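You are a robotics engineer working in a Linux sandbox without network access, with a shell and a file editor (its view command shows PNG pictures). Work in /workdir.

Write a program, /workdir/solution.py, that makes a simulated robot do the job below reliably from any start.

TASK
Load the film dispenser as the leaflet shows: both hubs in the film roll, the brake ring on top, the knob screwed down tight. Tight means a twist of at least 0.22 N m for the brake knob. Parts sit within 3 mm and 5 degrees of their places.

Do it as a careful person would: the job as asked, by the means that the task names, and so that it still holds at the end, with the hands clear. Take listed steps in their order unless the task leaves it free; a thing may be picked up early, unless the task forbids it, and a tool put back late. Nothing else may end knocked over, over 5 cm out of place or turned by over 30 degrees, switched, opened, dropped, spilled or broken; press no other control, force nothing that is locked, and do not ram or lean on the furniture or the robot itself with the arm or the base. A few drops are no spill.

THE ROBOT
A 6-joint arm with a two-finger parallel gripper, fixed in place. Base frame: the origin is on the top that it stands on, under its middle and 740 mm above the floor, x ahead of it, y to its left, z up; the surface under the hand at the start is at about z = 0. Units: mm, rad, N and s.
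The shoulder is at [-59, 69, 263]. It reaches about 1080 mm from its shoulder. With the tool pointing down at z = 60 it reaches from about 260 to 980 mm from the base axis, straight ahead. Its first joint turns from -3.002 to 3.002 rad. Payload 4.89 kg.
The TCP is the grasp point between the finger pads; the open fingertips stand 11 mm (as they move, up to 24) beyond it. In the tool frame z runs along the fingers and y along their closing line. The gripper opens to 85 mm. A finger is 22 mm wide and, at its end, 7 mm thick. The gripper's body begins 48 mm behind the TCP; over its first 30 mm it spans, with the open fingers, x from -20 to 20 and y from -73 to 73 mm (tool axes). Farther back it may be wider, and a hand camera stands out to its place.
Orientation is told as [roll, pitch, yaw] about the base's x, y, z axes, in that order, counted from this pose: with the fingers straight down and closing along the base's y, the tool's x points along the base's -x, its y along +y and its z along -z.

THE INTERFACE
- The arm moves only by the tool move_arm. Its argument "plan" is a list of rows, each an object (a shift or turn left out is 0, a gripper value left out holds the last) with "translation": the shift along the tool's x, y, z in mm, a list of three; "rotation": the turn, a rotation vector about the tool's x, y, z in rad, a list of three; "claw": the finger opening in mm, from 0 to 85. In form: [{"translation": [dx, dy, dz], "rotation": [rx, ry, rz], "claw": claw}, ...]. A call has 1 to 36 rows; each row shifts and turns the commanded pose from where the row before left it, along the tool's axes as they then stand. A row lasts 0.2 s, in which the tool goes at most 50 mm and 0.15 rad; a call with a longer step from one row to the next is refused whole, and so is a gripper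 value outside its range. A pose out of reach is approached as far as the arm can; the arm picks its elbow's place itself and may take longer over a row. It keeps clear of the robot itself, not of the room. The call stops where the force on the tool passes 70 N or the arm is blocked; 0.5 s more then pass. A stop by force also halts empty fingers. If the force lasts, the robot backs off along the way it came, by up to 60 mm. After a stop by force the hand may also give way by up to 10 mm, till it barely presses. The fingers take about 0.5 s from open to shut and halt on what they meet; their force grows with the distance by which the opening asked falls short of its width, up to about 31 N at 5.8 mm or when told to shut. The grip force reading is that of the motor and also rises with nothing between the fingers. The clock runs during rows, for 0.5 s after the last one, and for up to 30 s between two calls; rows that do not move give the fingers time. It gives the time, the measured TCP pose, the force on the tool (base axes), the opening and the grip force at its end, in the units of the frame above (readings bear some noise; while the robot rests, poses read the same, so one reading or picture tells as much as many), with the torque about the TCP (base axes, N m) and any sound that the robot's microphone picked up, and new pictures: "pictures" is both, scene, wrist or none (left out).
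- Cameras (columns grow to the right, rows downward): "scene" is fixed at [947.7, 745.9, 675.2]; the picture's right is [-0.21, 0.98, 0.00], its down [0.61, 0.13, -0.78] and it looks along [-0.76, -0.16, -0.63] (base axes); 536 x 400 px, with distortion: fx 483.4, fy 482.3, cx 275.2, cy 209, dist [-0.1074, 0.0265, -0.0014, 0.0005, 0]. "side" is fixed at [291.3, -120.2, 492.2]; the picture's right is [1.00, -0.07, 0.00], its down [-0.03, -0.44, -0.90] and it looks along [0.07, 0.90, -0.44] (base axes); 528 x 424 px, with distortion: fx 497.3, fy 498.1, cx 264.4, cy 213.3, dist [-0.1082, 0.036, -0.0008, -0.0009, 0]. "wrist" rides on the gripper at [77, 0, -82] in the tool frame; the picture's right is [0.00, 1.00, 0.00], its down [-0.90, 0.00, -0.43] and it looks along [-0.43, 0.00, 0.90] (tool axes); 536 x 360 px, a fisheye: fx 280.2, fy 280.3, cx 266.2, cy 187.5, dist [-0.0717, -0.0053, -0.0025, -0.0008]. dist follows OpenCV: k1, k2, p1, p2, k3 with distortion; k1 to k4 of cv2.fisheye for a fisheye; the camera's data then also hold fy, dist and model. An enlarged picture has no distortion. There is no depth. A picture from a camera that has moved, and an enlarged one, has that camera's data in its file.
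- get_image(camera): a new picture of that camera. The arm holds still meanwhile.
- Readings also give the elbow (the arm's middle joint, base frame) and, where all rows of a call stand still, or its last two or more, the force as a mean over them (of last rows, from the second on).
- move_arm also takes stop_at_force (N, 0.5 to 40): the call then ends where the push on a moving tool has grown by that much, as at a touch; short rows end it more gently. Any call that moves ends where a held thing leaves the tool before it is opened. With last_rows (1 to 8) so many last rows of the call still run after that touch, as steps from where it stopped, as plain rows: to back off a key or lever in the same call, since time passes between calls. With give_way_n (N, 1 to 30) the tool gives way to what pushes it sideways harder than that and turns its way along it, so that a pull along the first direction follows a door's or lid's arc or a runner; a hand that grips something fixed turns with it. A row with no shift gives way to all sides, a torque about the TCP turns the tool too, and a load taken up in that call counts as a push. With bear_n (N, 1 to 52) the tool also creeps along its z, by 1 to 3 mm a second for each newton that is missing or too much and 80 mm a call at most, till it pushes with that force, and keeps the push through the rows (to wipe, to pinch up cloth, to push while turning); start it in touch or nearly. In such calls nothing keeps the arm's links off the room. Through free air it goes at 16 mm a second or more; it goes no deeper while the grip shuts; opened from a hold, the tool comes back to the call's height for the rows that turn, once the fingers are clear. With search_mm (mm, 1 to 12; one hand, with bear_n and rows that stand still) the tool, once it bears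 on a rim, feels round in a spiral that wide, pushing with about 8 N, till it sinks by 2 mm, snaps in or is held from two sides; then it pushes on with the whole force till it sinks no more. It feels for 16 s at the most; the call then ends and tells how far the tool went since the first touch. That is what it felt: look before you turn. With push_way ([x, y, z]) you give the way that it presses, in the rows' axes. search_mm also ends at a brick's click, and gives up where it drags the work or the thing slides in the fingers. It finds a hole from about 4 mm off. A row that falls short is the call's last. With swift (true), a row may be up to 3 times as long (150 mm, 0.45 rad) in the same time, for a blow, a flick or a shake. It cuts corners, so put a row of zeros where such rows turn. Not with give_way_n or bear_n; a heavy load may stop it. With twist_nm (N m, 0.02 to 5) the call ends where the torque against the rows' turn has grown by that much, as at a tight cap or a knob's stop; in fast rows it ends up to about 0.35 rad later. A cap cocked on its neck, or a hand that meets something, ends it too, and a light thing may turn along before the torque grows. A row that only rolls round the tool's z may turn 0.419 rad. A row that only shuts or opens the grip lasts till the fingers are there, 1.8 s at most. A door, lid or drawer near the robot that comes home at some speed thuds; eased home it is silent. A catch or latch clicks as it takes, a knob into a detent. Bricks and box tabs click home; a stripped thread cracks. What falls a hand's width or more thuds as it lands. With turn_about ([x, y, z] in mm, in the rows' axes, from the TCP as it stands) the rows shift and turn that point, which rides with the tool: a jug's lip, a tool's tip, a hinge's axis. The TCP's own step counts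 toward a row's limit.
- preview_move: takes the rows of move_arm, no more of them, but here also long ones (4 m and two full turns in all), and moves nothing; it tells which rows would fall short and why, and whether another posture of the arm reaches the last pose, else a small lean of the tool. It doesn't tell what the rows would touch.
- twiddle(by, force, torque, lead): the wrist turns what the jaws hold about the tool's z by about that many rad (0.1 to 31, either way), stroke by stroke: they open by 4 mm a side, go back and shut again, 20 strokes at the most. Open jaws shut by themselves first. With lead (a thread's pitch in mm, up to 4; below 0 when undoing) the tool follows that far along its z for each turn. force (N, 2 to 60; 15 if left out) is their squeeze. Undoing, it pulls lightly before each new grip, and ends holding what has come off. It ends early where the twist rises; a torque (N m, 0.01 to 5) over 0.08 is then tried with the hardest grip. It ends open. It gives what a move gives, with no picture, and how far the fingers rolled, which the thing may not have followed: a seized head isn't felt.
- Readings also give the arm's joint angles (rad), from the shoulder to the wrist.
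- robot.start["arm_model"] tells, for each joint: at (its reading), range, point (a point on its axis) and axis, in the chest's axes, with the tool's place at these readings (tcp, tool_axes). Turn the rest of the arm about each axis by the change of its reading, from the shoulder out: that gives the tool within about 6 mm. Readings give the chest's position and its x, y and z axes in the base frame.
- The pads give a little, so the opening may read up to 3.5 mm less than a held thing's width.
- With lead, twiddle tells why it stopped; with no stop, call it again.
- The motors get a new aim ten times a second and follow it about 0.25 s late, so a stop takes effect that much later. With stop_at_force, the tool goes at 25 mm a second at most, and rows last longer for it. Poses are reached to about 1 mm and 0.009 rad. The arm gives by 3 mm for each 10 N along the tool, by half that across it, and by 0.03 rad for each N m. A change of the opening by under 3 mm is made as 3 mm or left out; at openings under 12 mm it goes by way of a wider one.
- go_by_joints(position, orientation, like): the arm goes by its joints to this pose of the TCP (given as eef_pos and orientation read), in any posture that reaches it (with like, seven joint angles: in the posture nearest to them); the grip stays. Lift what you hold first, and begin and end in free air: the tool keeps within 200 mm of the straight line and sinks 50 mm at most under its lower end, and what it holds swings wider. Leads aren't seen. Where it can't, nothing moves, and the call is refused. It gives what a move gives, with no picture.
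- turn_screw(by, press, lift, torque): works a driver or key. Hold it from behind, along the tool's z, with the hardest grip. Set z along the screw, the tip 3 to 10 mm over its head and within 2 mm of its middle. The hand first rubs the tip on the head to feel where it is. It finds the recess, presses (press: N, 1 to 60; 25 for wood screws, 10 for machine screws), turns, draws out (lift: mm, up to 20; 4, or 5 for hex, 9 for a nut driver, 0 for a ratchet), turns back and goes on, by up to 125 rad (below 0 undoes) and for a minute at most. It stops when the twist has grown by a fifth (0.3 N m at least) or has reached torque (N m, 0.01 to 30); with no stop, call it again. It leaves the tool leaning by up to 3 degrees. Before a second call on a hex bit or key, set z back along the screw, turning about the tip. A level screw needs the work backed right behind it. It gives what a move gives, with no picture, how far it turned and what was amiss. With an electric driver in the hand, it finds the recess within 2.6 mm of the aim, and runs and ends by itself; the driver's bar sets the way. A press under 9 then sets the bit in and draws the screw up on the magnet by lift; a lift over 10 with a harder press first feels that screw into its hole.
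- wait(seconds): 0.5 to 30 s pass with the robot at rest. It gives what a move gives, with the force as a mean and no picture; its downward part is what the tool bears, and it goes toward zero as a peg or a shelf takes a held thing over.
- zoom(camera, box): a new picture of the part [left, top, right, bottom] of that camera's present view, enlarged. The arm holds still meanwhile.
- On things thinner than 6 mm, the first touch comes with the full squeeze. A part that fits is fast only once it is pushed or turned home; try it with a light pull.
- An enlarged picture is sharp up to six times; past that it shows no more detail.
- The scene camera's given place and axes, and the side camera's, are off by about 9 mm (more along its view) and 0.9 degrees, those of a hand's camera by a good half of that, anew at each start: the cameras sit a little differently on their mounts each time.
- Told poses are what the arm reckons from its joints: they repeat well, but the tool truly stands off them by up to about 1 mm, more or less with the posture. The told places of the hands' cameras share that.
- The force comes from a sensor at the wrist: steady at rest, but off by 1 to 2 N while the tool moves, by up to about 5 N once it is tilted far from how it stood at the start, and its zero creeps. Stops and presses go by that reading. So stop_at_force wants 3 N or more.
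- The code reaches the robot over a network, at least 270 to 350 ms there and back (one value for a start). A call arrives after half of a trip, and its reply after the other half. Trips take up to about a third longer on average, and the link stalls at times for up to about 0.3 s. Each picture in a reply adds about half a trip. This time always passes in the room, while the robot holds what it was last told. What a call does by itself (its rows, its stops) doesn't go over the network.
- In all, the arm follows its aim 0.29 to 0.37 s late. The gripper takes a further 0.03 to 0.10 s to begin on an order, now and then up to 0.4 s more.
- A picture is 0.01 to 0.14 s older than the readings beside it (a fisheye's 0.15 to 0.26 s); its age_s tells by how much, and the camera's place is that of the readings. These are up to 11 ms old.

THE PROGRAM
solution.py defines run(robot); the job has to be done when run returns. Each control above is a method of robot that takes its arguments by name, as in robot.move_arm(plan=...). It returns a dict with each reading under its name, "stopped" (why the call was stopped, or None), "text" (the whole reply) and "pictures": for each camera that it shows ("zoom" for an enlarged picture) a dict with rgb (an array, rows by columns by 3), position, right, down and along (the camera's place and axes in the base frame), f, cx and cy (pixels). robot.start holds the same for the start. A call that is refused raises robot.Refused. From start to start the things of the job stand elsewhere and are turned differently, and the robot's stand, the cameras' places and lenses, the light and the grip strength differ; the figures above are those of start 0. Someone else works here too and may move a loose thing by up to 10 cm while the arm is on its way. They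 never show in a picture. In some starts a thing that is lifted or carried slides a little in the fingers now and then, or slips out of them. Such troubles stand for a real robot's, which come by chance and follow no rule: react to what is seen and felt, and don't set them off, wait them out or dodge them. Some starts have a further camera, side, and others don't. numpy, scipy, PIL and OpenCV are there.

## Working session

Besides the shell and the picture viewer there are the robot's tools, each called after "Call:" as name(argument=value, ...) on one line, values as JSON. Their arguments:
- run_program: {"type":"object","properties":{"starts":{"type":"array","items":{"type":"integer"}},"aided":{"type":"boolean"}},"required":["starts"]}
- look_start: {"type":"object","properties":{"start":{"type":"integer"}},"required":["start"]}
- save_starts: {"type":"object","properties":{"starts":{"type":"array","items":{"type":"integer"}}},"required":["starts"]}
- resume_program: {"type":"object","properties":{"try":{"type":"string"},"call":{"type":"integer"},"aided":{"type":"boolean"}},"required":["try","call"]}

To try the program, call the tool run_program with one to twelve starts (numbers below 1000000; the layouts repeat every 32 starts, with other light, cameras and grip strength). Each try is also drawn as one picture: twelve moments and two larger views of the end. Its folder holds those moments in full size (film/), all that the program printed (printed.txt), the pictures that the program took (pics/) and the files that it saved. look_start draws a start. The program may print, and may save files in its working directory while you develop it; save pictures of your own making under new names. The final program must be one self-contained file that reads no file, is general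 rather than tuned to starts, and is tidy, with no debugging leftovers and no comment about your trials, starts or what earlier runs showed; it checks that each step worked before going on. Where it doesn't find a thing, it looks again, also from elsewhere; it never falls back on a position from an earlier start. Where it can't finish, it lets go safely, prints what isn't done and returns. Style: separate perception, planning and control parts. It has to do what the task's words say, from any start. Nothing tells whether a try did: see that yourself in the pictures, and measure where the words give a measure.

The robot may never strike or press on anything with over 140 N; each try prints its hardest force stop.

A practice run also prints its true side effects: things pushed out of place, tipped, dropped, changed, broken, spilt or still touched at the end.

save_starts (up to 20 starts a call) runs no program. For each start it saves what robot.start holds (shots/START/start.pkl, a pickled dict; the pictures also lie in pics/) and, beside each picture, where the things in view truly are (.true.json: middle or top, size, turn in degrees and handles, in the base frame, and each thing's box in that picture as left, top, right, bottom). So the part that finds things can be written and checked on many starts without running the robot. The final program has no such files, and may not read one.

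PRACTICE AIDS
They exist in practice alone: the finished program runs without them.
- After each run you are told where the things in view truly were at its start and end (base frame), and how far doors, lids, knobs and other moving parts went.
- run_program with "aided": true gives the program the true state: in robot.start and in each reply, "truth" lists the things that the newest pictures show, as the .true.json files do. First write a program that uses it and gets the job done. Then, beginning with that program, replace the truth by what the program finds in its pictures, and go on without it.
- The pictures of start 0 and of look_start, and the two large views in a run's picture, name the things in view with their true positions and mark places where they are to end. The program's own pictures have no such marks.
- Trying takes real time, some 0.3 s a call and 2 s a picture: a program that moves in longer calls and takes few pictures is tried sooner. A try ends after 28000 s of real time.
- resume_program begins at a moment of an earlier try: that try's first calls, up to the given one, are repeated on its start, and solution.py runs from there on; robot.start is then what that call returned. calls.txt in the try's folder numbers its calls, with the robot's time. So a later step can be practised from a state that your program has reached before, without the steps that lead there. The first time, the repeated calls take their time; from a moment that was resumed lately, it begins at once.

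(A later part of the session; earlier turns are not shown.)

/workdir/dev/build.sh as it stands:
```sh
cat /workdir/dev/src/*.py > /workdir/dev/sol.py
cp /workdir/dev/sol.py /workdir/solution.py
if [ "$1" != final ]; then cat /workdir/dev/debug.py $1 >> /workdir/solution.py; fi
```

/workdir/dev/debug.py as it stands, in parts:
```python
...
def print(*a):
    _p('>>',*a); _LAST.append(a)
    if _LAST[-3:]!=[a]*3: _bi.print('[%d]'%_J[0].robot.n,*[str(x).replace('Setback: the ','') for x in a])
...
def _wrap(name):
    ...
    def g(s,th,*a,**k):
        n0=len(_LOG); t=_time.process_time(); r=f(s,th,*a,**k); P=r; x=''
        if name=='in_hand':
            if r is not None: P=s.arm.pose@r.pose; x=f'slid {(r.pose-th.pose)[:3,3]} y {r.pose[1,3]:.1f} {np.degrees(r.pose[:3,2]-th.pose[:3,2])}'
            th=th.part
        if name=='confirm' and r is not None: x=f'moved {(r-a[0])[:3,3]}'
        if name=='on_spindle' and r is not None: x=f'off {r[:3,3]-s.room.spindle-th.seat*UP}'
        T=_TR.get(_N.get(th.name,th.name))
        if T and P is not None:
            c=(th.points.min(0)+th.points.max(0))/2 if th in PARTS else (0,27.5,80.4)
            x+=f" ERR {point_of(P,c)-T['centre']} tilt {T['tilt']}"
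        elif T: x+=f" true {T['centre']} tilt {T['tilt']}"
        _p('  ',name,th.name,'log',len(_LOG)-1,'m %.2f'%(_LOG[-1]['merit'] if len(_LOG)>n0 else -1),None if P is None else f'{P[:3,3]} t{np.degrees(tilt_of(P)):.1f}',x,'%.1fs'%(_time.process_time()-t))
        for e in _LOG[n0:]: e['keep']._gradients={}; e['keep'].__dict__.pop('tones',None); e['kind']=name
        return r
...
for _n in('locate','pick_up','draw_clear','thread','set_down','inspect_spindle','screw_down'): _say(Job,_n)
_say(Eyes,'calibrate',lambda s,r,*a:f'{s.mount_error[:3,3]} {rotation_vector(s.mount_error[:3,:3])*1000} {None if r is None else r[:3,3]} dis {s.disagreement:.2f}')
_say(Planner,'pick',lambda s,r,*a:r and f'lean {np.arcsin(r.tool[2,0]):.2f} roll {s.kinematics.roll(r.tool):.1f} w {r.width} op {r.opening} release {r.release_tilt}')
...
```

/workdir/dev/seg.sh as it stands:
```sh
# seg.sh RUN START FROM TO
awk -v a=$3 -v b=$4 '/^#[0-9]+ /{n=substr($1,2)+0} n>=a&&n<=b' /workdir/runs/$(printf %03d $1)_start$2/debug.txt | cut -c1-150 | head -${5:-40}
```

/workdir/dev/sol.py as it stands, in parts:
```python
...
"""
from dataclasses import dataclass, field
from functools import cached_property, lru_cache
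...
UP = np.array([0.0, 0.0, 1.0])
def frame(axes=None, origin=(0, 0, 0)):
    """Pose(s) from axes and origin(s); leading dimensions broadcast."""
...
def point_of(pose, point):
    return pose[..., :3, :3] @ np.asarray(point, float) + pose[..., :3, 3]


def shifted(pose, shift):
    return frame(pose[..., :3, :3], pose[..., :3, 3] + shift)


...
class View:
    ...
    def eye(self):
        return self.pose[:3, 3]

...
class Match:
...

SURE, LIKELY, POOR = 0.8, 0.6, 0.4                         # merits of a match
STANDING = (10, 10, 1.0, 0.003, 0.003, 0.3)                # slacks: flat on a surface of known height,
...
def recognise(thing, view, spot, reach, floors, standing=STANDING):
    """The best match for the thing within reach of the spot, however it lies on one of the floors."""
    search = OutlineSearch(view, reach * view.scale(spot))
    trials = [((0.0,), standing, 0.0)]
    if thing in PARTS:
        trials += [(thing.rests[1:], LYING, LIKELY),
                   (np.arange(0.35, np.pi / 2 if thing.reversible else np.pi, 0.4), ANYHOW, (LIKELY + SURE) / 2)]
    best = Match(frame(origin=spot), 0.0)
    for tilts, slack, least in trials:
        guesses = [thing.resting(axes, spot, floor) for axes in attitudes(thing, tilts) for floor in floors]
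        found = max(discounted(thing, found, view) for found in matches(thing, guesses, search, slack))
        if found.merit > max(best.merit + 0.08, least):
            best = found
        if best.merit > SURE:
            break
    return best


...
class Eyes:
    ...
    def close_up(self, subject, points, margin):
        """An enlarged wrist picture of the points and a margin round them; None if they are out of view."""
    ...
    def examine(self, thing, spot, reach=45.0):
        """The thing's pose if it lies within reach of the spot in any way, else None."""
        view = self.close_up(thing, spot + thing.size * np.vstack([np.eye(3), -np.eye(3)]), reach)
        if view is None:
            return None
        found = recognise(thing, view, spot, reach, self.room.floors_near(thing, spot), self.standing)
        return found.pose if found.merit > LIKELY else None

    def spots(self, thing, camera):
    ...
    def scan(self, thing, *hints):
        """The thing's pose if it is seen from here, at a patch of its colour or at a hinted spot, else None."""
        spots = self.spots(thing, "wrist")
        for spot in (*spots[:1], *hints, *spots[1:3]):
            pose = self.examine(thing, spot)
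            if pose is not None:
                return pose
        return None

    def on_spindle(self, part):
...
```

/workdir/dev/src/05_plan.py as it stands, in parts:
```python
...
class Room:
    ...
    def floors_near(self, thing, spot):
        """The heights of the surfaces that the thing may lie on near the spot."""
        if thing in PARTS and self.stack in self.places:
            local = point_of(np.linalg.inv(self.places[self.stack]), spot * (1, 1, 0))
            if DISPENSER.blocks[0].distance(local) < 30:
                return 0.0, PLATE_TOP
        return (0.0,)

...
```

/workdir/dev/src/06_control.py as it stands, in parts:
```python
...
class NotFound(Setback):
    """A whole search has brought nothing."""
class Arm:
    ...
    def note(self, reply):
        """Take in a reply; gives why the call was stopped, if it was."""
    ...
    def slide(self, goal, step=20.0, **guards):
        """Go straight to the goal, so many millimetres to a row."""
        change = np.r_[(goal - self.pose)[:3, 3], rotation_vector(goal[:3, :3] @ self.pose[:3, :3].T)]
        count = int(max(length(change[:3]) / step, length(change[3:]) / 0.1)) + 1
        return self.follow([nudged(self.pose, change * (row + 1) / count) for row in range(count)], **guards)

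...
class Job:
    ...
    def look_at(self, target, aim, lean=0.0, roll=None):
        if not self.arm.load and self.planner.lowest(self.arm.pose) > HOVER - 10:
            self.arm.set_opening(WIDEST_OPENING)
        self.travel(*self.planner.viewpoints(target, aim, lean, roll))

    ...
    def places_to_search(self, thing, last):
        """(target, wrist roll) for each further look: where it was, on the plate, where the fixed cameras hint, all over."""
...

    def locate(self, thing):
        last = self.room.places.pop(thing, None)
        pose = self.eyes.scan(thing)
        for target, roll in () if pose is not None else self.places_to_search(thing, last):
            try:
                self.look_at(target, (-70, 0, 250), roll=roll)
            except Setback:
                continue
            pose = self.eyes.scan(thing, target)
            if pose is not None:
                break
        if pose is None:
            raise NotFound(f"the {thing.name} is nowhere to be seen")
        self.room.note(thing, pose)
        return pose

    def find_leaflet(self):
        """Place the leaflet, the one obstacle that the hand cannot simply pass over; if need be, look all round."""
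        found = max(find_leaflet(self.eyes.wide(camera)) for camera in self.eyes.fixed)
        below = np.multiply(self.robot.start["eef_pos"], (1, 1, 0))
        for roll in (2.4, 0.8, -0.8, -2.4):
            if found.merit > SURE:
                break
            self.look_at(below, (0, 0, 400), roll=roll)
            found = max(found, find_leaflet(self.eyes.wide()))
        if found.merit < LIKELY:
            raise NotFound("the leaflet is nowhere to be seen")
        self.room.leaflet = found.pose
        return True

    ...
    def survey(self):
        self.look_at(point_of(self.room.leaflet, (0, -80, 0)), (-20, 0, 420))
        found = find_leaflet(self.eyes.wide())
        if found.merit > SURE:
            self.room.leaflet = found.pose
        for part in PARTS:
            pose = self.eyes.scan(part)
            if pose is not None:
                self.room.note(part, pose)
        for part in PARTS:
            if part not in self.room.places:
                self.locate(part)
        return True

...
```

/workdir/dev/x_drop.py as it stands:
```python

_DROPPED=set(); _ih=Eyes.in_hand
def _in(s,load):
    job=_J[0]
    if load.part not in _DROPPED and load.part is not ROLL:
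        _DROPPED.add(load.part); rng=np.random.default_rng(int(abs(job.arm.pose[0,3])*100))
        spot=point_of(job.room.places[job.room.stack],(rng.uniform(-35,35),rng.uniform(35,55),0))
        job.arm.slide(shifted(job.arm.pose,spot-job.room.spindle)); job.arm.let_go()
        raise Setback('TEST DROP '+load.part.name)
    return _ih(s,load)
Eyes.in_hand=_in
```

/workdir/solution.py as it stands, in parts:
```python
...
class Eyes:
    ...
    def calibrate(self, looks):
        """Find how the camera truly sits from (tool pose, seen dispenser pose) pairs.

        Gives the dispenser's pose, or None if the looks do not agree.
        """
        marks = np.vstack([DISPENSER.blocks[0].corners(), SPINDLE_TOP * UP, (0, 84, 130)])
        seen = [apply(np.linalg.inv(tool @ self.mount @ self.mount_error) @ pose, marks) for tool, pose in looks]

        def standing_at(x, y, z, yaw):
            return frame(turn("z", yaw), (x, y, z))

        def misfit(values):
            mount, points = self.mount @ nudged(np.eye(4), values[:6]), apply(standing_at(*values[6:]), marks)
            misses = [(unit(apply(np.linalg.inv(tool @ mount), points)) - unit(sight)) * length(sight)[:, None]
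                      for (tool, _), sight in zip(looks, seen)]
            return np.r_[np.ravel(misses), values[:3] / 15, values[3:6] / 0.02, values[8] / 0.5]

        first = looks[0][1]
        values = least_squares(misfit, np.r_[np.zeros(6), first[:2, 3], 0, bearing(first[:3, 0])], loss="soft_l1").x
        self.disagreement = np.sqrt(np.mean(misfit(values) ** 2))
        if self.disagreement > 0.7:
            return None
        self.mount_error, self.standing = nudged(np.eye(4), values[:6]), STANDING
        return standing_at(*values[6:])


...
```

```bash
cd /workdir && python - <<'E'
import sys; sys.path.insert(0,'dev'); from sub import sub
sub(3,"SURE, LIKELY, POOR = 0.8, 0.6, 0.4                         # merits of a match","SURE, FAIR, LIKELY, POOR = 0.8, 0.7, 0.6, 0.4              # merits of a match")
sub(3,"ANYHOW, (LIKELY + SURE) / 2)]","ANYHOW, FAIR)]")
sub(4,'''        """The thing's pose if it lies within reach of the spot in any way, else None."""
        view = self.close_up(thing, spot + thing.size * np.vstack([np.eye(3), -np.eye(3)]), reach)
        if view is None:
            return None
        found = recognise(thing, view, spot, reach, self.room.floors_near(thing, spot), self.standing)
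        return found.pose if found.merit > LIKELY else None
''','''        """The best match for the thing within reach of the spot, however it lies."""
        view = self.close_up(thing, spot + thing.size * np.vstack([np.eye(3), -np.eye(3)]), reach)
        if view is None:
            return Match(frame(origin=spot), 0.0)
        return recognise(thing, view, spot, reach, self.room.floors_near(thing, spot), self.standing)
''')
sub(4,'''        """The thing's pose if it is seen from here, at a patch of its colour or at a hinted spot, else None."""
        spots = self.spots(thing, "wrist")
        for spot in (*spots[:1], *hints, *spots[1:3]):
            pose = self.examine(thing, spot)
            if pose is not None:
                return pose
        return None
''','''        """The best match for the thing from here, at a patch of its colour or at a hinted spot."""
        spots, best = self.spots(thing, "wrist"), Match(frame(), 0.0)
        for spot in (*spots[:1], *hints, *spots[1:3]):
            best = max(best, self.examine(thing, spot))
            if best.merit > FAIR:
                break
        return best
''')
s=open('dev/src/06_control.py').read()
a=s.index('    def locate(self, thing):'); b=s.index('    def find_leaflet(')
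sub(6,s[a:b],'''    def sight(self, thing, *hints):
        """Note the thing's pose and give it if it is seen from here. A faint sighting has to hold from close by too."""
        found = self.eyes.scan(thing, *hints)
        if LIKELY < found.merit < FAIR:
            target = point_of(found.pose, thing.middle)
            self.look_at(target, (-40, 0, 200))
            found = self.eyes.examine(thing, target, 20)
        if found.merit <= LIKELY:
            return None
        self.room.note(thing, found.pose)
        return found.pose

    def locate(self, thing):
        """Note the thing's pose and give it, looking from here first and then from elsewhere."""
        last = self.room.places.pop(thing, None)
        with suppress(Setback):
            if (pose := self.sight(thing)) is not None:
                return pose
        for target, roll in self.places_to_search(thing, last):
            with suppress(Setback):
                self.look_at(target, (-70, 0, 250), roll=roll)
                if (pose := self.sight(thing, target)) is not None:
                    return pose
        raise NotFound(f"the {thing.name} is nowhere to be seen")

''')
sub(6,'''            pose = self.eyes.scan(part)
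            if pose is not None:
                self.room.note(part, pose)
''','''            found = self.eyes.scan(part)
            if found.merit > FAIR:
                self.room.note(part, found.pose)
''')
sub(6,'''        if pose is None:
            pose = self.eyes.examine(thing, point_of(before, thing.middle), 20)
        if pose is None:
            self.locate(thing)
''','''        if pose is None and (found := self.eyes.examine(thing, point_of(before, thing.middle), 20)).merit > LIKELY:
            pose = found.pose
        if pose is None:
            self.locate(thing)
''')
sub(1,"from dataclasses import","from contextlib import suppress\nfrom dataclasses import")
s=open('dev/debug.py').read()
s=s.replace("        if name=='in_hand':","        if name=='examine': P=r.pose if r.merit>LIKELY else None\n        if name=='in_hand':")
open('dev/debug.py','w').write(s)
E
python --version; bash dev/build.sh dev/x_drop.py; sed -n 1,3p runs/017_start54/calls.txt | cut -c1-150; grep -n "^ *2[34][0-9]\b" runs/017_start54/calls.txt | cut -c1-100 | head -0
```

```text
Python 3.13.15
1 0.2 s get_image
2 1.5 s get_image
3 2.9 s get_image
```

```bash
cd /workdir && python - <<'E'
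import sys; sys.path.insert(0,'dev'); from sub import sub
sub(5,'''        strokes, costs = [], []
        for (shift, gain)''','''        strokes, costs = [np.empty((0, 2, 4, 4))], [[]]
        for (shift, gain)''')
E
bash dev/build.sh dev/x_drop.py
```

```text
(no output)
```

Call:
run_program(starts=[32,54,62,45], aided=true)

```text
start 32: the program ran to its end; ended at 952 s after 432 calls; force stops 0; side effects: none; picture: runs/018_start32/film.png
truly, at the start (base frame, mm): film dispenser middle [212.0, 590.0, 80.0], turned -112.0 degrees; black hub middle [345.0, 788.0, 16.0], turned -149.0 degrees; stretch film roll middle [442.0, 848.0, 50.0], turned 37.0 degrees; orange hub middle [473.0, 748.0, 17.0], turned 67.0 degrees; brake ring middle [147.0, 445.0, 5.0], turned -84.0 degrees; brake knob middle [244.0, 769.0, 13.0], turned 112.0 degrees; leaflet middle [137.0, 895.0, 133.0], turned 43.0 degrees
truly, at the end (base frame, mm): film dispenser middle [209.0, 589.0, 80.0], turned -110.0 degrees; black hub middle [184.0, 599.0, 30.0], turned -164.0 degrees; stretch film roll middle [183.0, 599.0, 74.0], turned -146.0 degrees; orange hub middle [183.0, 599.0, 119.0], turned -49.0 degrees; brake ring middle [184.0, 599.0, 141.0], turned 72.0 degrees; brake knob middle [184.0, 598.0, 158.0], turned -64.0 degrees; leaflet middle [137.0, 895.0, 133.0], turned 43.0 degrees
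[50] Setback: TEST DROP black hub.
[138] Setback: TEST DROP orange hub.
[153] brake ring was not where it had been seen.
[164] orange hub left the fingers.
[262] Setback: TEST DROP brake ring.
[315] Setback: TEST DROP brake knob.
[335] fingers could not get round the brake knob.
[346] fingers could not get round the brake knob.
[432] The dispenser is loaded and its knob is tight.
[432] END t 950.5

start 54: the program ran to its end; ended at 853 s after 400 calls; force stops 0; side effects: none; picture: runs/018_start54/film.png
truly, at the start (base frame, mm): film dispenser middle [309.0, 728.0, 80.0], turned 136.0 degrees; black hub middle [231.0, 553.0, 16.0], turned 110.0 degrees; stretch film roll middle [556.0, 773.0, 50.0], turned -1.0 degrees; orange hub middle [435.0, 847.0, 17.0], turned -99.0 degrees; brake ring middle [359.0, 610.0, 5.0], turned 72.0 degrees; brake knob middle [456.0, 678.0, 13.0], turned 78.0 degrees
truly, at the end (base frame, mm): film dispenser middle [309.0, 729.0, 80.0], turned 136.0 degrees; black hub middle [329.0, 749.0, 30.0], turned -69.0 degrees; stretch film roll middle [329.0, 749.0, 74.0], turned -11.0 degrees; orange hub middle [329.0, 749.0, 119.0], turned 106.0 degrees; brake ring middle [328.0, 749.0, 141.0], turned 48.0 degrees; brake knob middle [328.0, 749.0, 158.0], turned 160.0 degrees; leaflet middle [216.0, 934.0, 133.0], turned 41.0 degrees
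[65] Setback: TEST DROP black hub.
[89] black hub was not where it had been seen.
[187] Setback: TEST DROP orange hub.
[261] Setback: TEST DROP brake ring.
[282] fingers could not get round the brake ring.
[328] Setback: TEST DROP brake knob.
[351] fingers could not get round the brake knob.
[400] The dispenser is loaded and its knob is tight.
[400] END t 851.7

start 62: the program ran to its end; ended at 1040 s after 475 calls; force stops 0; side effects: none; picture: runs/018_start62/film.png
truly, at the start (base frame, mm): film dispenser middle [178.0, -468.0, 80.0], turned -43.0 degrees; black hub middle [192.0, -269.0, 16.0], turned 120.0 degrees; stretch film roll middle [337.0, -642.0, 50.0], turned -20.0 degrees; orange hub middle [195.0, -760.0, 17.0], turned 68.0 degrees; brake ring middle [362.0, -364.0, 5.0], turned 6.0 degrees; brake knob middle [380.0, -482.0, 13.0], turned -11.0 degrees
truly, at the end (base frame, mm): film dispenser middle [177.0, -469.0, 80.0], turned -44.0 degrees; black hub middle [158.0, -489.0, 30.0], turned 59.0 degrees; stretch film roll middle [158.0, -489.0, 74.0], turned 60.0 degrees; orange hub middle [157.0, -488.0, 119.0], turned -30.0 degrees; brake ring middle [157.0, -489.0, 141.0], turned 60.0 degrees; brake knob middle [158.0, -489.0, 158.0], turned -107.0 degrees; leaflet middle [576.0, -483.0, 133.0], turned -91.0 degrees
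[51] black hub left the fingers.
[83] Setback: TEST DROP black hub.
[237] Setback: TEST DROP orange hub.
[335] Setback: TEST DROP brake ring.
[355] fingers could not get round the brake ring.
[365] fingers could not get round the brake ring.
[420] Setback: TEST DROP brake knob.
[443] fingers could not get round the brake knob.
[475] The dispenser is loaded and its knob is tight.
[475] END t 1038.2

start 45: the program ran to its end; ended at 1216 s after 539 calls; force stops 0; side effects: none; picture: runs/018_start45/film.png
truly, at the start (base frame, mm): film dispenser middle [487.0, 711.0, 80.0], turned 176.0 degrees; black hub middle [279.0, 653.0, 16.0], turned -60.0 degrees; stretch film roll middle [367.0, 822.0, 50.0], turned -119.0 degrees; orange hub middle [615.0, 782.0, 17.0], turned 31.0 degrees; brake ring middle [147.0, 537.0, 5.0], turned -150.0 degrees; brake knob middle [213.0, 505.0, 13.0], turned 8.0 degrees; leaflet middle [198.0, 945.0, 133.0], turned 42.0 degrees
truly, at the end (base frame, mm): film dispenser middle [487.0, 711.0, 80.0], turned 176.0 degrees; black hub middle [488.0, 739.0, 30.0], turned -81.0 degrees; stretch film roll middle [488.0, 740.0, 74.0], turned 151.0 degrees; orange hub middle [488.0, 739.0, 119.0], turned 36.0 degrees; brake ring middle [488.0, 739.0, 141.0], turned -22.0 degrees; brake knob middle [488.0, 739.0, 158.0], turned -143.0 degrees; leaflet middle [198.0, 945.0, 133.0], turned 42.0 degrees
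[60] black hub was not where it had been seen.
[76] Setback: TEST DROP black hub.
[164] Setback: TEST DROP orange hub.
[261] Setback: TEST DROP brake ring.
[314] Setback: TEST DROP brake knob.
[334] fingers could not get round the brake knob.
[345] fingers could not get round the brake knob.
[539] The dispenser is loaded and its knob is tight.
[539] END t 1214.2
```

```bash
cd /workdir && bash dev/seg.sh 18 45 314 539 1000 | grep -E "pick |examine|DRAW" | cut -c1-110 | head -40; bash dev/seg.sh 18 45 326 333 
```

```text
 examine brake knob log 84 m 0.90 [475.7 694.9 21. ] t37.9 ERR [ 0.6 -1. 0.8] tilt 38 1.4s
 pick None
DRAW_CLEAR brake knob
 examine brake knob log 85 m 0.93 [473.5 695.3 21. ] t38.5 ERR [-1.6 0.3 0.8] tilt 38 1.5s
 pick None
DRAW_CLEAR brake knob
 examine brake knob log 87 m 0.93 [473. 694.8 21. ] t38.4 ERR [-1.1 -0.2 0.8] tilt 38 1.5s
 pick None
DRAW_CLEAR brake knob
 examine brake knob log 89 m 0.93 [472.7 695. 21. ] t38.5 ERR [-1.5 -0. 0.8] tilt 38 1.6s
 pick None
DRAW_CLEAR brake knob
 examine brake knob log 91 m 0.93 [472.8 694.6 21. ] t38.7 ERR [-1.4 -0.4 0.8] tilt 38 1.5s
 pick None
DRAW_CLEAR brake knob
 examine brake knob log 93 m 0.92 [472.4 694.4 21.1] t38.9 ERR [-1.9 -0.6 0.8] tilt 38 3.1s
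 pick None
DRAW_CLEAR brake knob
 examine brake knob log 95 m 0.89 [471.8 694.4 20.9] t38.4 ERR [-1.3 0.3 0.7] tilt 38 1.5s
 pick None
DRAW_CLEAR brake knob
 examine brake knob log 97 m 0.92 [472. 694.2 21.1] t38.3 ERR [-1.1 0.1 0.9] tilt 38 1.4s
 pick None
DRAW_CLEAR brake knob
 examine brake knob log 99 m 0.89 [471.6 694.2 21.1] t38.4 ERR [-1.5 0.1 0.9] tilt 38 1.5s
 pick None
DRAW_CLEAR brake knob
 examine brake knob log 101 m 0.92 [471.5 694. 21. ] t38.5 ERR [-1.7 0.1 0.8] tilt 38 3.1s
 pick None
DRAW_CLEAR brake knob
 examine brake knob log 103 m 0.92 [471.5 693.8 21.1] t38.4 ERR [-1.7 -0.2 0.9] tilt 38 1.5s
 pick None
DRAW_CLEAR brake knob
 examine brake knob log 105 m 0.90 [471.6 693.4 20.9] t38.6 ERR [-1.6 -0.6 0.6] tilt 38 2.9s
 pick None
DRAW_CLEAR brake knob
 examine brake knob log 107 m 0.92 [471.4 693.6 21.1] t38.4 ERR [-1.8 -0.4 0.9] tilt 38 3.1s
 pick None
DRAW_CLEAR brake knob
 examine brake knob log 109 m 0.90 [471. 693.3 20.8] t38.5 ERR [-1.2 -0.7 0.6] tilt 38 1.4s
#327 move 9 t578 [405.4 694. 96. ] F [-1.5, 2.9, -0.8] Tz -0.43 w 0.0
#328 move 11 t581 [456.9 694.2 76.4] F [-1.7, 3.1, -1.5] Tz -0.47 w 0.0
#329 move 11 t584 [457. 694.4 68.7] F [-1.5, 3.2, -0.4] Tz -0.48 w 0.0 stopped in row 11 FORCE
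#330 move 8 t587 [426.6 694.5 68.6] F [-1.3, 3.2, -1.2] Tz -0.51 w 0.0
#331 move 1 t588 [426.7 694.6 76.4] F [-1.4, 2.3, -1.3] Tz -0.36 w 0.0
#332 move 6 t590 [374.9 694.6 96.5] F [-1.3, 2.7, -1.5] Tz -0.44 w 0.0
LOCATE brake knob
spots wrist 18 [[484.0, 692.0, 16.0], [694.0, 512.0, 16.0]]
 examine brake knob log 85 m 0.93 [473.5 695.3 21. ] t38.5 ERR [-1.6 0.3 0.8] tilt 38 1.5s
>> Setback: the fingers could not get round the brake knob.
PICK_UP brake knob
 pick None
DRAW_CLEAR brake knob
 confirm film dispenser log 86 m 0.79 [487.6 738.2 0.5] t0.1 moved [-0.6 0.4 0.5] ERR [-1.1 -0.2 0.9] tilt 0 0.3s
```

```bash
cd /workdir && python - <<'E'
import sys; sys.path.insert(0,'dev'); from sub import sub
sub(6,'''                self.arm.slide(shifted(start, -4 * UP), 1, stop_at_force=3)
''','''                self.arm.slide(shifted(start, -14 * UP), 1, stop_at_force=4)
                self.arm.slide(shifted(self.arm.pose, -1.0 * UP))
''')
E
bash dev/build.sh; bash dev/seg.sh 18 62 345 365 | grep -E "^#|examine"
```

```text
#346 move 13 t617 [ 245.3 -502.9 201.7] F [-0.1, 1.5, -0.2] Tz 0.13 w 0.0
#348 move 12 t624 [ 245.4 -502.5 69.8] F [0.1, 1.5, -0.6] Tz 0.14 w 0.0
#349 move 12 t628 [ 208.5 -467.2 48.4] F [0.5, 1.2, -1.0] Tz 0.15 w 0.0
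#350 move 10 t630 [ 208.7 -467.3 42.7] F [0.6, 1.2, 0.5] Tz 0.15 w 0.0 stopped in row 9 FORCE
#351 move 11 t633 [ 237.4 -495.9 43. ] F [-0.2, 1.4, -0.6] Tz 0.09 w 0.0
#352 move 1 t635 [ 237.2 -495.4 51. ] F [0.6, 1.6, -0.8] Tz 0.16 w 0.0
#353 move 6 t637 [ 273.5 -531.5 70.7] F [0.3, 1.4, -0.6] Tz 0.13 w 0.0
 examine brake ring log 85 m 0.90 [ 201.1 -459.9 14. ] t0.0 ERR [0.1 0.1 0. ] tilt 0 0.1s
#358 move 9 t648 [ 265.3 -487.1 69.4] F [0.1, 1.3, -1.8] Tz 0.15 w 0.0
#359 move 12 t652 [ 218.3 -466.6 48.8] F [-0.2, 1.4, -1.9] Tz 0.14 w 0.0
#360 move 10 t654 [ 218.2 -466.6 42.6] F [-0.3, 1.3, -1.5] Tz 0.16 w 0.0 stopped in row 9 FORCE
#361 move 8 t657 [ 239.4 -487. 43.1] F [0.0, 1.6, -1.9] Tz 0.17 w 0.0
#362 move 1 t658 [ 239.1 -486.8 50.4] F [-0.1, 1.3, -2.0] Tz 0.12 w 0.0
#363 move 6 t661 [ 286.2 -507. 71. ] F [-0.4, 1.4, -1.5] Tz 0.13 w 0.0
 examine brake ring log 86 m 0.90 [ 211.1 -469.3 14.3] t0.0 ERR [ 0.1 -0.3 0.3] tilt 0 0.1s
```

Call:
run_program(starts=[33,34,36,37,38,39,41,42,43,44,46,47], aided=true)

```text
start 33: the program ran to its end; ended at 483 s after 197 calls; force stops 0; side effects: none; picture: runs/019_start33/film.png
truly, at the start (base frame, mm): film dispenser middle [318.0, -270.0, 80.0], turned 165.0 degrees; black hub middle [67.0, -521.0, 16.0], turned 157.0 degrees; stretch film roll middle [244.0, -717.0, 50.0], turned -59.0 degrees; orange hub middle [118.0, -733.0, 17.0], turned -175.0 degrees; brake ring middle [114.0, -344.0, 5.0], turned 161.0 degrees; brake knob middle [109.0, -413.0, 13.0], turned 178.0 degrees
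truly, at the end (base frame, mm): film dispenser middle [318.0, -267.0, 80.0], turned 166.0 degrees; black hub middle [324.0, -241.0, 30.0], turned -171.0 degrees; stretch film roll middle [324.0, -241.0, 74.0], turned -43.0 degrees; orange hub middle [324.0, -241.0, 119.0], turned -126.0 degrees; brake ring middle [324.0, -241.0, 141.0], turned 121.0 degrees; brake knob middle [324.0, -241.0, 158.0], turned -47.0 degrees; leaflet middle [508.0, -391.0, 133.0], turned -91.0 degrees
[197] The dispenser is loaded and its knob is tight.
[197] END t 481.9

start 34: the program ran to its end; ended at 469 s after 192 calls; force stops 0; side effects: none; picture: runs/019_start34/film.png
truly, at the start (base frame, mm): film dispenser middle [670.0, 84.0, 80.0], turned -85.0 degrees; black hub middle [422.0, 212.0, 16.0], turned 153.0 degrees; stretch film roll middle [815.0, 192.0, 50.0], turned -141.0 degrees; orange hub middle [895.0, 314.0, 17.0], turned -17.0 degrees; brake ring middle [794.0, 273.0, 5.0], turned 37.0 degrees; brake knob middle [627.0, 262.0, 13.0], turned 132.0 degrees; leaflet middle [659.0, 541.0, 133.0], turned 8.0 degrees
truly, at the end (base frame, mm): film dispenser middle [668.0, 84.0, 80.0], turned -85.0 degrees; black hub middle [640.0, 82.0, 30.0], turned 15.0 degrees; stretch film roll middle [640.0, 81.0, 74.0], turned -30.0 degrees; orange hub middle [640.0, 81.0, 119.0], turned -15.0 degrees; brake ring middle [641.0, 81.0, 141.0], turned 21.0 degrees; brake knob middle [641.0, 82.0, 158.0], turned 146.0 degrees
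[192] The dispenser is loaded and its knob is tight.
[192] END t 467.1

start 36: the program ran to its end; ended at 542 s after 238 calls; force stops 0; side effects: none; picture: runs/019_start36/film.png
truly, at the start (base frame, mm): film dispenser middle [185.0, 507.0, 80.0], turned 54.0 degrees; black hub middle [332.0, 725.0, 16.0], turned -99.0 degrees; stretch film roll middle [492.0, 667.0, 50.0], turned -17.0 degrees; orange hub middle [488.0, 841.0, 17.0], turned -120.0 degrees; brake ring middle [381.0, 823.0, 5.0], turned -127.0 degrees; brake knob middle [356.0, 541.0, 13.0], turned -166.0 degrees
truly, at the end (base frame, mm): film dispenser middle [185.0, 503.0, 80.0], turned 52.0 degrees; black hub middle [207.0, 487.0, 30.0], turned -51.0 degrees; stretch film roll middle [207.0, 487.0, 74.0], turned -64.0 degrees; orange hub middle [207.0, 487.0, 119.0], turned 13.0 degrees; brake ring middle [208.0, 487.0, 141.0], turned -129.0 degrees; brake knob middle [207.0, 487.0, 158.0], turned -69.0 degrees
[95] film roll left the fingers.
[238] The dispenser is loaded and its knob is tight.
[238] END t 540.3

start 37: the program ran to its end; ended at 473 s after 191 calls; force stops 0; side effects: none; picture: runs/019_start37/film.png
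truly, at the start (base frame, mm): film dispenser middle [266.0, 734.0, 80.0], turned 156.0 degrees; black hub middle [197.0, 495.0, 16.0], turned -67.0 degrees; stretch film roll middle [403.0, 920.0, 50.0], turned 111.0 degrees; orange hub middle [457.0, 611.0, 17.0], turned -117.0 degrees; brake ring middle [346.0, 447.0, 5.0], turned 11.0 degrees; brake knob middle [349.0, 638.0, 13.0], turned 83.0 degrees; leaflet middle [49.0, 832.0, 133.0], turned 45.0 degrees
truly, at the end (base frame, mm): film dispenser middle [266.0, 734.0, 80.0], turned 156.0 degrees; black hub middle [278.0, 759.0, 30.0], turned -25.0 degrees; stretch film roll middle [277.0, 759.0, 74.0], turned 126.0 degrees; orange hub middle [277.0, 760.0, 119.0], turned 107.0 degrees; brake ring middle [277.0, 760.0, 141.0], turned 27.0 degrees; brake knob middle [277.0, 759.0, 158.0], turned -122.0 degrees; leaflet middle [49.0, 832.0, 133.0], turned 45.0 degrees
[191] The dispenser is loaded and its knob is tight.
[191] END t 471.6

start 38: the program ran to its end; ended at 611 s after 270 calls; force stops 0; side effects: none; picture: runs/019_start38/film.png
truly, at the start (base frame, mm): film dispenser middle [211.0, -527.0, 80.0], turned 59.0 degrees; black hub middle [270.0, -325.0, 16.0], turned 149.0 degrees; stretch film roll middle [235.0, -799.0, 50.0], turned -34.0 degrees; orange hub middle [57.0, -698.0, 17.0], turned 42.0 degrees; brake ring middle [293.0, -236.0, 5.0], turned -107.0 degrees; brake knob middle [263.0, -148.0, 13.0], turned -105.0 degrees
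truly, at the end (base frame, mm): film dispenser middle [212.0, -527.0, 80.0], turned 60.0 degrees; black hub middle [236.0, -541.0, 30.0], turned 137.0 degrees; stretch film roll middle [236.0, -540.0, 74.0], turned -130.0 degrees; orange hub middle [236.0, -540.0, 119.0], turned 61.0 degrees; brake ring middle [236.0, -540.0, 141.0], turned -134.0 degrees; brake knob middle [236.0, -540.0, 158.0], turned 115.0 degrees; leaflet middle [476.0, -482.0, 133.0], turned -96.0 degrees
[78] film roll left the fingers.
[270] The dispenser is loaded and its knob is tight.
[270] END t 610.0

start 39: the program ran to its end; ended at 839 s after 421 calls; force stops 0; side effects: none; picture: runs/019_start39/film.png
truly, at the start (base frame, mm): film dispenser middle [857.0, 267.0, 80.0], turned 48.0 degrees; black hub middle [654.0, 99.0, 16.0], turned 45.0 degrees; stretch film roll middle [766.0, 58.0, 50.0], turned 109.0 degrees; orange hub middle [1031.0, 197.0, 17.0], turned -91.0 degrees; brake ring middle [853.0, 99.0, 5.0], turned 54.0 degrees; brake knob middle [656.0, 200.0, 13.0], turned -128.0 degrees
truly, at the end (base frame, mm): film dispenser middle [857.0, 266.0, 80.0], turned 48.0 degrees; black hub middle [877.0, 248.0, 30.0], turned 46.0 degrees; stretch film roll middle [877.0, 248.0, 74.0], turned 142.0 degrees; orange hub middle [877.0, 248.0, 119.0], turned 164.0 degrees; brake ring middle [878.0, 248.0, 141.0], turned 16.0 degrees; brake knob middle [877.0, 247.0, 158.0], turned 36.0 degrees; leaflet middle [860.0, 567.0, 133.0], turned 3.0 degrees
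[104] film roll left the fingers.
[139] film roll left the fingers.
[231] orange hub left the fingers.
[253] fingers could not get round the orange hub.
[266] fingers could not get round the orange hub.
[353] brake ring left the fingers.
[421] The dispenser is loaded and its knob is tight.
[421] END t 837.2

start 41: the program ran to its end; ended at 476 s after 205 calls; force stops 0; side effects: none; picture: runs/019_start41/film.png
truly, at the start (base frame, mm): film dispenser middle [73.0, 560.0, 80.0], turned -35.0 degrees; black hub middle [189.0, 189.0, 16.0], turned -152.0 degrees; stretch film roll middle [271.0, 700.0, 50.0], turned -2.0 degrees; orange hub middle [132.0, 277.0, 17.0], turned -161.0 degrees; brake ring middle [225.0, 581.0, 5.0], turned 87.0 degrees; brake knob middle [265.0, 397.0, 13.0], turned -86.0 degrees
truly, at the end (base frame, mm): film dispenser middle [71.0, 557.0, 80.0], turned -35.0 degrees; black hub middle [55.0, 534.0, 30.0], turned 136.0 degrees; stretch film roll middle [55.0, 535.0, 74.0], turned 46.0 degrees; orange hub middle [55.0, 535.0, 119.0], turned 121.0 degrees; brake ring middle [55.0, 534.0, 141.0], turned 98.0 degrees; brake knob middle [56.0, 535.0, 158.0], turned 146.0 degrees; leaflet middle [-142.0, 487.0, 133.0], turned 91.0 degrees
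[205] The dispenser is loaded and its knob is tight.
[205] END t 474.7

start 42: the program ran to its end; ended at 500 s after 211 calls; force stops 0; side effects: none; picture: runs/019_start42/film.png
truly, at the start (base frame, mm): film dispenser middle [355.0, 808.0, 80.0], turned -109.0 degrees; black hub middle [460.0, 415.0, 16.0], turned 134.0 degrees; stretch film roll middle [558.0, 857.0, 50.0], turned 167.0 degrees; orange hub middle [592.0, 691.0, 17.0], turned -26.0 degrees; brake ring middle [319.0, 530.0, 5.0], turned -41.0 degrees; brake knob middle [295.0, 630.0, 13.0], turned -20.0 degrees
truly, at the end (base frame, mm): film dispenser middle [353.0, 807.0, 80.0], turned -108.0 degrees; black hub middle [327.0, 815.0, 30.0], turned 94.0 degrees; stretch film roll middle [327.0, 815.0, 74.0], turned -149.0 degrees; orange hub middle [327.0, 816.0, 119.0], turned -51.0 degrees; brake ring middle [326.0, 816.0, 141.0], turned -60.0 degrees; brake knob middle [327.0, 816.0, 158.0], turned 148.0 degrees; leaflet middle [180.0, 956.0, 133.0], turned 50.0 degrees
[211] The dispenser is loaded and its knob is tight.
[211] END t 498.6

start 43: the program ran to its end; ended at 489 s after 189 calls; force stops 0; side effects: none; picture: runs/019_start43/film.png
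truly, at the start (base frame, mm): film dispenser middle [398.0, -294.0, 80.0], turned 40.0 degrees; black hub middle [361.0, 122.0, 16.0], turned -77.0 degrees; stretch film roll middle [502.0, -186.0, 50.0], turned 51.0 degrees; orange hub middle [768.0, -269.0, 17.0], turned -139.0 degrees; brake ring middle [599.0, -133.0, 5.0], turned -118.0 degrees; brake knob middle [487.0, -43.0, 13.0], turned 47.0 degrees; leaflet middle [682.0, 91.0, 133.0], turned -47.0 degrees
truly, at the end (base frame, mm): film dispenser middle [398.0, -294.0, 80.0], turned 40.0 degrees; black hub middle [416.0, -315.0, 30.0], turned 175.0 degrees; stretch film roll middle [416.0, -315.0, 74.0], turned 24.0 degrees; orange hub middle [416.0, -315.0, 119.0], turned -172.0 degrees; brake ring middle [416.0, -315.0, 141.0], turned 89.0 degrees; brake knob middle [416.0, -315.0, 158.0], turned 17.0 degrees
[189] The dispenser is loaded and its knob is tight.
[189] END t 487.4

start 44: the program ran to its end; ended at 476 s after 202 calls; force stops 0; side effects: none; picture: runs/019_start44/film.png
truly, at the start (base frame, mm): film dispenser middle [285.0, -439.0, 80.0], turned 82.0 degrees; black hub middle [294.0, -667.0, 16.0], turned -101.0 degrees; stretch film roll middle [250.0, -796.0, 50.0], turned -113.0 degrees; orange hub middle [191.0, -567.0, 17.0], turned 110.0 degrees; brake ring middle [291.0, -327.0, 5.0], turned -174.0 degrees; brake knob middle [308.0, -148.0, 13.0], turned 82.0 degrees
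truly, at the end (base frame, mm): film dispenser middle [287.0, -438.0, 80.0], turned 83.0 degrees; black hub middle [314.0, -442.0, 30.0], turned 144.0 degrees; stretch film roll middle [314.0, -442.0, 74.0], turned -114.0 degrees; orange hub middle [314.0, -442.0, 119.0], turned 140.0 degrees; brake ring middle [314.0, -442.0, 141.0], turned -164.0 degrees; brake knob middle [314.0, -442.0, 158.0], turned -153.0 degrees; leaflet middle [553.0, -418.0, 133.0], turned -89.0 degrees
[202] The dispenser is loaded and its knob is tight.
[202] END t 474.4

start 46: the program ran to its end; ended at 985 s after 445 calls; force stops 0; side effects: none; picture: runs/019_start46/film.png
truly, at the start (base frame, mm): film dispenser middle [877.0, 328.0, 80.0], turned -65.0 degrees; black hub middle [641.0, 126.0, 16.0], turned -27.0 degrees; stretch film roll middle [1029.0, 155.0, 50.0], turned 22.0 degrees; orange hub middle [842.0, 184.0, 17.0], turned 120.0 degrees; brake ring middle [755.0, 171.0, 5.0], turned -47.0 degrees; brake knob middle [457.0, 304.0, 13.0], turned 153.0 degrees
truly, at the end (base frame, mm): film dispenser middle [874.0, 327.0, 80.0], turned -65.0 degrees; black hub middle [850.0, 316.0, 30.0], turned -30.0 degrees; stretch film roll middle [850.0, 316.0, 74.0], turned 60.0 degrees; orange hub middle [850.0, 316.0, 119.0], turned -31.0 degrees; brake ring middle [850.0, 316.0, 141.0], turned -105.0 degrees; brake knob middle [849.0, 316.0, 158.0], turned 85.0 degrees; leaflet middle [769.0, 581.0, 133.0], turned 0.0 degrees
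[62] black hub was not where it had been seen.
[196] brake knob left the fingers.
[266] brake knob left the fingers.
[357] fingers could not get round the brake knob.
[369] fingers could not get round the brake knob.
[445] The dispenser is loaded and its knob is tight.
[445] END t 983.5

start 47: the program ran to its end; ended at 486 s after 198 calls; force stops 0; side effects: none; picture: runs/019_start47/film.png
truly, at the start (base frame, mm): film dispenser middle [470.0, -239.0, 80.0], turned -3.0 degrees; black hub middle [397.0, -67.0, 16.0], turned 35.0 degrees; stretch film roll middle [593.0, -365.0, 50.0], turned -114.0 degrees; orange hub middle [693.0, -301.0, 17.0], turned -130.0 degrees; brake ring middle [578.0, -68.0, 5.0], turned 157.0 degrees; brake knob middle [251.0, -233.0, 13.0], turned 97.0 degrees; leaflet middle [773.0, 5.0, 133.0], turned -42.0 degrees
truly, at the end (base frame, mm): film dispenser middle [469.0, -239.0, 80.0], turned -4.0 degrees; black hub middle [467.0, -267.0, 30.0], turned 32.0 degrees; stretch film roll middle [466.0, -267.0, 74.0], turned -144.0 degrees; orange hub middle [466.0, -267.0, 119.0], turned -144.0 degrees; brake ring middle [467.0, -267.0, 141.0], turned 128.0 degrees; brake knob middle [467.0, -267.0, 158.0], turned 114.0 degrees; leaflet middle [773.0, 5.0, 133.0], turned -42.0 degrees
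[80] film roll was not where it had been seen.
[198] The dispenser is loaded and its knob is tight.
[198] END t 484.2
```

```bash
cd /workdir && bash dev/seg.sh 19 39 229 330 1000 | grep -E "pick |examine|DRAW|>>|left the" | cut -c1-110 | head -24; echo;  bash dev/seg.sh 19 46 264 445 1000 | grep -E "pick |examine|DRAW|>>|left the" | cut -c1-100 | uniq | head -50; grep -h twid runs/019_start3[346]/debug.txt | cut -c1-260 | tail -7
```

```text
#231 move 3 t327 [1029. 196.9 82.9] F [1.0, 0.6, -0.2] Tz -0.02 w 0.0 stopped in row 3: the held thing left th
>> Setback: the orange hub left the fingers.
 examine orange hub log 83 m 0.89 [1038.9 180. 15.4] t69.8 ERR [ 0.1 0.4 -0.8] tilt 69 0.5s
 pick None
DRAW_CLEAR orange hub
 examine orange hub log 84 m 0.97 [1032. 176.6 15.4] t69.5 ERR [-0.1 0.9 -0.7] tilt 69 0.4s
>> Setback: the fingers could not get round the orange hub.
 pick None
DRAW_CLEAR orange hub
 examine orange hub log 86 m 0.92 [1027.3 176.5 15.2] t69.6 ERR [-0.6 0.6 -0.8] tilt 69 0.5s
>> Setback: the fingers could not get round the orange hub.
 pick None
DRAW_CLEAR orange hub
 examine orange hub log 87 m 0.98 [1019.8 176.6 15.6] t69.2 ERR [-1. 0.8 -0.4] tilt 69 0.5s
>> Setback: the fingers could not get round the orange hub.
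 pick None
DRAW_CLEAR orange hub
 examine orange hub log 88 m 0.99 [1012.6 177. 15.3] t69.9 ERR [-0.5 1.3 0.1] tilt 70 0.4s
>> Setback: the fingers could not get round the orange hub.
 pick lean -0.83 roll -1.6 w 50 op 72.0 release 0.0
 examine orange hub log 91 m 0.99 [718.7 59.8 0.7] t0.0 ERR [-0.3 0.8 0.7] tilt 0 0.1s
 pick lean -0.00 roll -1.6 w 50 op 72.0 release None

#266 move 32 t457 [662. 313.6 62.8] F [-0.6, -0.4, -0.1] Tz 0.0 w 0.0 stopped in row 6: the held thi
>> Setback: the brake knob left the fingers.
 examine brake knob log 68 m 0.73 [559.7 312.9 24.7] t179.1 ERR [-0.1 -0.2 -0.8] tilt 180 1.4s
 pick lean 0.90 roll 0.3 w 42 op 64.0 release 1.5707963267948966
 examine brake knob log 72 m 0.77 [584.7 371.7 21.7] t90.3 ERR [0.2 0.5 0.6] tilt 90 1.9s
 pick lean 0.79 roll 0.2 w 42 op 64.0 release 0.0
#311 move 3 t541 [619.2 371.1 63.5] F [-0.6, -0.6, 0.1] Tz -0.07 w 0.0 stopped in row 3: the held th
>> Setback: the brake knob left the fingers.
 examine brake knob log 78 m 0.95 [572.5 375.7 6.5] t39.0 ERR [ 0.8 -0.1 0.3] tilt 38 0.7s
 pick lean -0.68 roll -1.3 w 42 op 64.0 release None
#336 move 22 t586 [730.4 356.5 213. ] F [-1.2, 0.3, 0.7] Tz -0.03 w 0.0 heard: thud stopped in row 1
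>> Setback: the brake knob left the fingers.
 examine brake knob log 84 m 0.94 [914.4 487. 20.7] t90.0 ERR [ 0.3 0. -0.3] tilt 90 0.9s
 pick None
DRAW_CLEAR brake knob
 examine brake knob log 85 m 0.85 [905.9 482.1 20.6] t89.9 ERR [ 0.2 -0.7 0.6] tilt 90 0.8s
>> Setback: the fingers could not get round the brake knob.
 pick None
DRAW_CLEAR brake knob
 examine brake knob log 86 m 0.80 [896.5 476.2 18.9] t88.4 ERR [ 1. -0.5 -0.7] tilt 90 2.1s
>> Setback: the fingers could not get round the brake knob.
 pick None
DRAW_CLEAR brake knob
 examine brake knob log 87 m 0.82 [886.3 469.6 21.4] t90.0 ERR [ 0.2 -0.8 1.4] tilt 90 0.9s
>> Setback: the fingers could not get round the brake knob.
 pick None
DRAW_CLEAR brake knob
 examine brake knob log 88 m 0.86 [866.4 470.5 1.7] t6.2 ERR [1. 0.2 0.1] tilt 6 2.0s
>> Setback: the fingers could not get round the brake knob.
 pick lean 0.24 roll 1.9 w 42 op 64.0 release 0.10826755721723723
 examine brake knob log 91 m 0.94 [452.7 291.4 0.3] t0.0 ERR [ 0.7 -0.6 -0.2] tilt 0 0.3s
 pick lean 0.00 roll 1.8 w 42 op 64.0 release None
>> The dispenser is loaded and its knob is tight.
>> END t 983.5
#185 twid 0 t424 [641.7 81.7 176. ] F [0.3, 0.0, -0.6] Tz 0.0 w 61.6 fingers rolled: 12.008 strokes: 5
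#186 twid 0 t462 [640.6 82.2 175.4] F [-0.1, 0.4, -0.4] Tz 0.01 w 61.6 fingers rolled: 5.812 strokes: 4 stopped: the twist at the wrist rose to the torque asked for
#228 twid 0 t364 [207.8 489.1 182.1] F [-0.5, 0.3, 0.1] Tz -0.01 w 60.4 fingers rolled: 2.007 strokes: 2
#229 twid 0 t395 [207.8 490.2 181.1] F [-0.4, 0.1, -0.1] Tz -0.01 w 60.4 fingers rolled: 6.004 strokes: 4
#230 twid 0 t441 [207.4 489.1 179.4] F [0.1, -0.3, 0.3] Tz -0.01 w 60.8 fingers rolled: 12.008 strokes: 5
#231 twid 0 t497 [207.5 487.7 177.9] F [-0.5, 0.5, 0.0] Tz -0.01 w 60.8 fingers rolled: 12.008 strokes: 5
#232 twid 0 t536 [207.3 486.3 177.4] F [-0.3, -0.2, 0.1] Tz -0.01 w 60.8 fingers rolled: 5.986 strokes: 4 stopped: the twist at the wrist rose to the torque asked for
```

```bash
cd /workdir && grep -l -i crack runs/*/debug.txt; grep -h "left the tool" runs/01[6-9]*/debug.txt | awk '{gsub(/\[ /,"["); print $7}' | tr -d ']' | sort -n | tr '\n' ' '; echo; grep -h "left the tool" runs/01[0-5]*/debug.txt | awk '{gsub(/\[ /,"["); print $7}' | tr -d ']' | sort -n | tr '\n' ' '; echo; grep -h "was not where" runs/01[2-9]*/debug.txt | sort | uniq -c; ls -d runs/01[2-9]* | wc -l
```

```text
60.5 61.1 61.8 62.8 63.2 63.5 68.1 70.2 77.7 79.5 82.9 110.2 112.5 114. 122. 122.1 130.7 131.2 132.1 133.9 181.4 181.5 213. 218.7 218.8 219.2 219.5 228.6 
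44.9 47.9 62.8 78.7 120.3 166.8 185.7 193. 194.8 207. 207.2 210.4 210.6 210.7 210.8 211.4 211.4 211.4 217.4 218.7 219.4 219.7 219.9 220.2 221.7 222.7 226.1 227.9 228. 228.2 230. 233.4 238.2 279.1 280.3 280.5 
     11 >> Setback: the black hub was not where it had been seen.
      3 >> Setback: the brake knob was not where it had been seen.
      1 >> Setback: the brake ring was not where it had been seen.
      2 >> Setback: the film dispenser was not where it had been seen.
      4 >> Setback: the film roll was not where it had been seen.
      3 >> Setback: the orange hub was not where it had been seen.
55
```

```bash
cd /workdir && python - <<'E'
import sys; sys.path.insert(0,'dev'); from sub import sub
sub(4,'''        self.disagreement = np.sqrt(np.mean(misfit(values) ** 2))
        if self.disagreement > 0.7:
''','''        if np.sqrt(np.mean(misfit(values) ** 2)) > 0.7:
''')
s=open('dev/debug.py').read(); s=s.replace(" dis {s.disagreement:.2f}",""); open('dev/debug.py','w').write(s)
E
bash dev/build.sh final; awk 'length>120{print FILENAME":"FNR": "$0}' dev/src/*.py | cut -c9-; python - <<'E'
import ast,re,collections
s=open('/workdir/solution.py').read(); t=ast.parse(s)
names=set()
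for n in ast.walk(t):
    if isinstance(n,(ast.FunctionDef,ast.ClassDef)): names.add(n.name)
    if isinstance(n,ast.Name) and isinstance(n.ctx,ast.Store): names.add(n.id)
    if isinstance(n,ast.Attribute) and isinstance(n.ctx,ast.Store): names.add(n.attr)
    if isinstance(n,ast.alias): names.add(n.asname or n.name)
used={n.id for n in ast.walk(t) if isinstance(n,ast.Name) and isinstance(n.ctx,ast.Load)}|{n.attr for n in ast.walk(t) if isinstance(n,ast.Attribute) and isinstance(n.ctx,ast.Load)}
print('unused',names-used)
for f in ast.walk(t):
    if isinstance(f,ast.FunctionDef):
        u={n.id for n in ast.walk(f) if isinstance(n,ast.Name) and isinstance(n.ctx,ast.Load)}
        d={a.arg for a in f.args.args}|{n.id for n in ast.walk(f) if isinstance(n,ast.Name) and isinstance(n.ctx,ast.Store)}
        if d-u-{'_'}: print(f.name,d-u-{'_'})
E
```

```text
02_models.py:162:         return [Block((-reach, inner, back), (reach, outer, front)), Block((-reach, -outer, back), (reach, -inner, front))]
03_fit.py:111:     """Visible points of the thing's outline and lines, so many pixels apart: in its frame, as pixels, and their normals."""
03_fit.py:205:         return float(merit.max()), shifted(pose, self.view.at_height(self.view.project(middle) + shift, middle[2])[0] - middle)
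03_fit.py:283: PLAN_GRID = np.stack(np.meshgrid(np.arange(-500, 1250, PLAN_STEP), np.arange(-1150, 1150, PLAN_STEP), [0.0]), axis=-1)[:, :, 0]
05_plan.py:40:         lift = np.arctan2(out, up) - np.arctan2(self.forearm * np.sin(bend), self.upper_arm + self.forearm * np.cos(bend))
05_plan.py:106:         blockers = [(solid, pose) for thing, pose in self.places.items() if thing is not subject for solid in thing.solids]
05_plan.py:220:         rows = [np.minimum(apply(tools, hand.skin)[..., 2].min(axis=1), (links[..., 2] - Kinematics.LINK_RADII).min(axis=1)),
05_plan.py:234:                                     block.distance(apply(back @ tools[near], cargo)).min(axis=1, initial=np.inf)], axis=0)
05_plan.py:263:         cost += 0.006 * length((hovers - tools)[..., :2, 3] + (self.room.spindle - self.room.middle)[:2])   # not over the edge
05_plan.py:319:         """Pairs of tool poses (from, to) that draw the part into the open with shut fingers on its top, the best first."""
05_plan.py:369:             way = self.at_least(np.concatenate([first[None], self.sweep(first, shifted(goal, (first - goal)[2, 3] * UP))]), height)
05_plan.py:412:             legs = [self.sweep(a, b) for a, b in zip([start] + corners, corners + [goal]) if apart(a, b) > 0.5 or b is goal]
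06_control.py:158:         """(target, wrist roll) for each further look: where it was, on the plate, where the fixed cameras hint, all over."""
unused {'_', '__lt__', '__post_init__', 'run', '__init__'}
```

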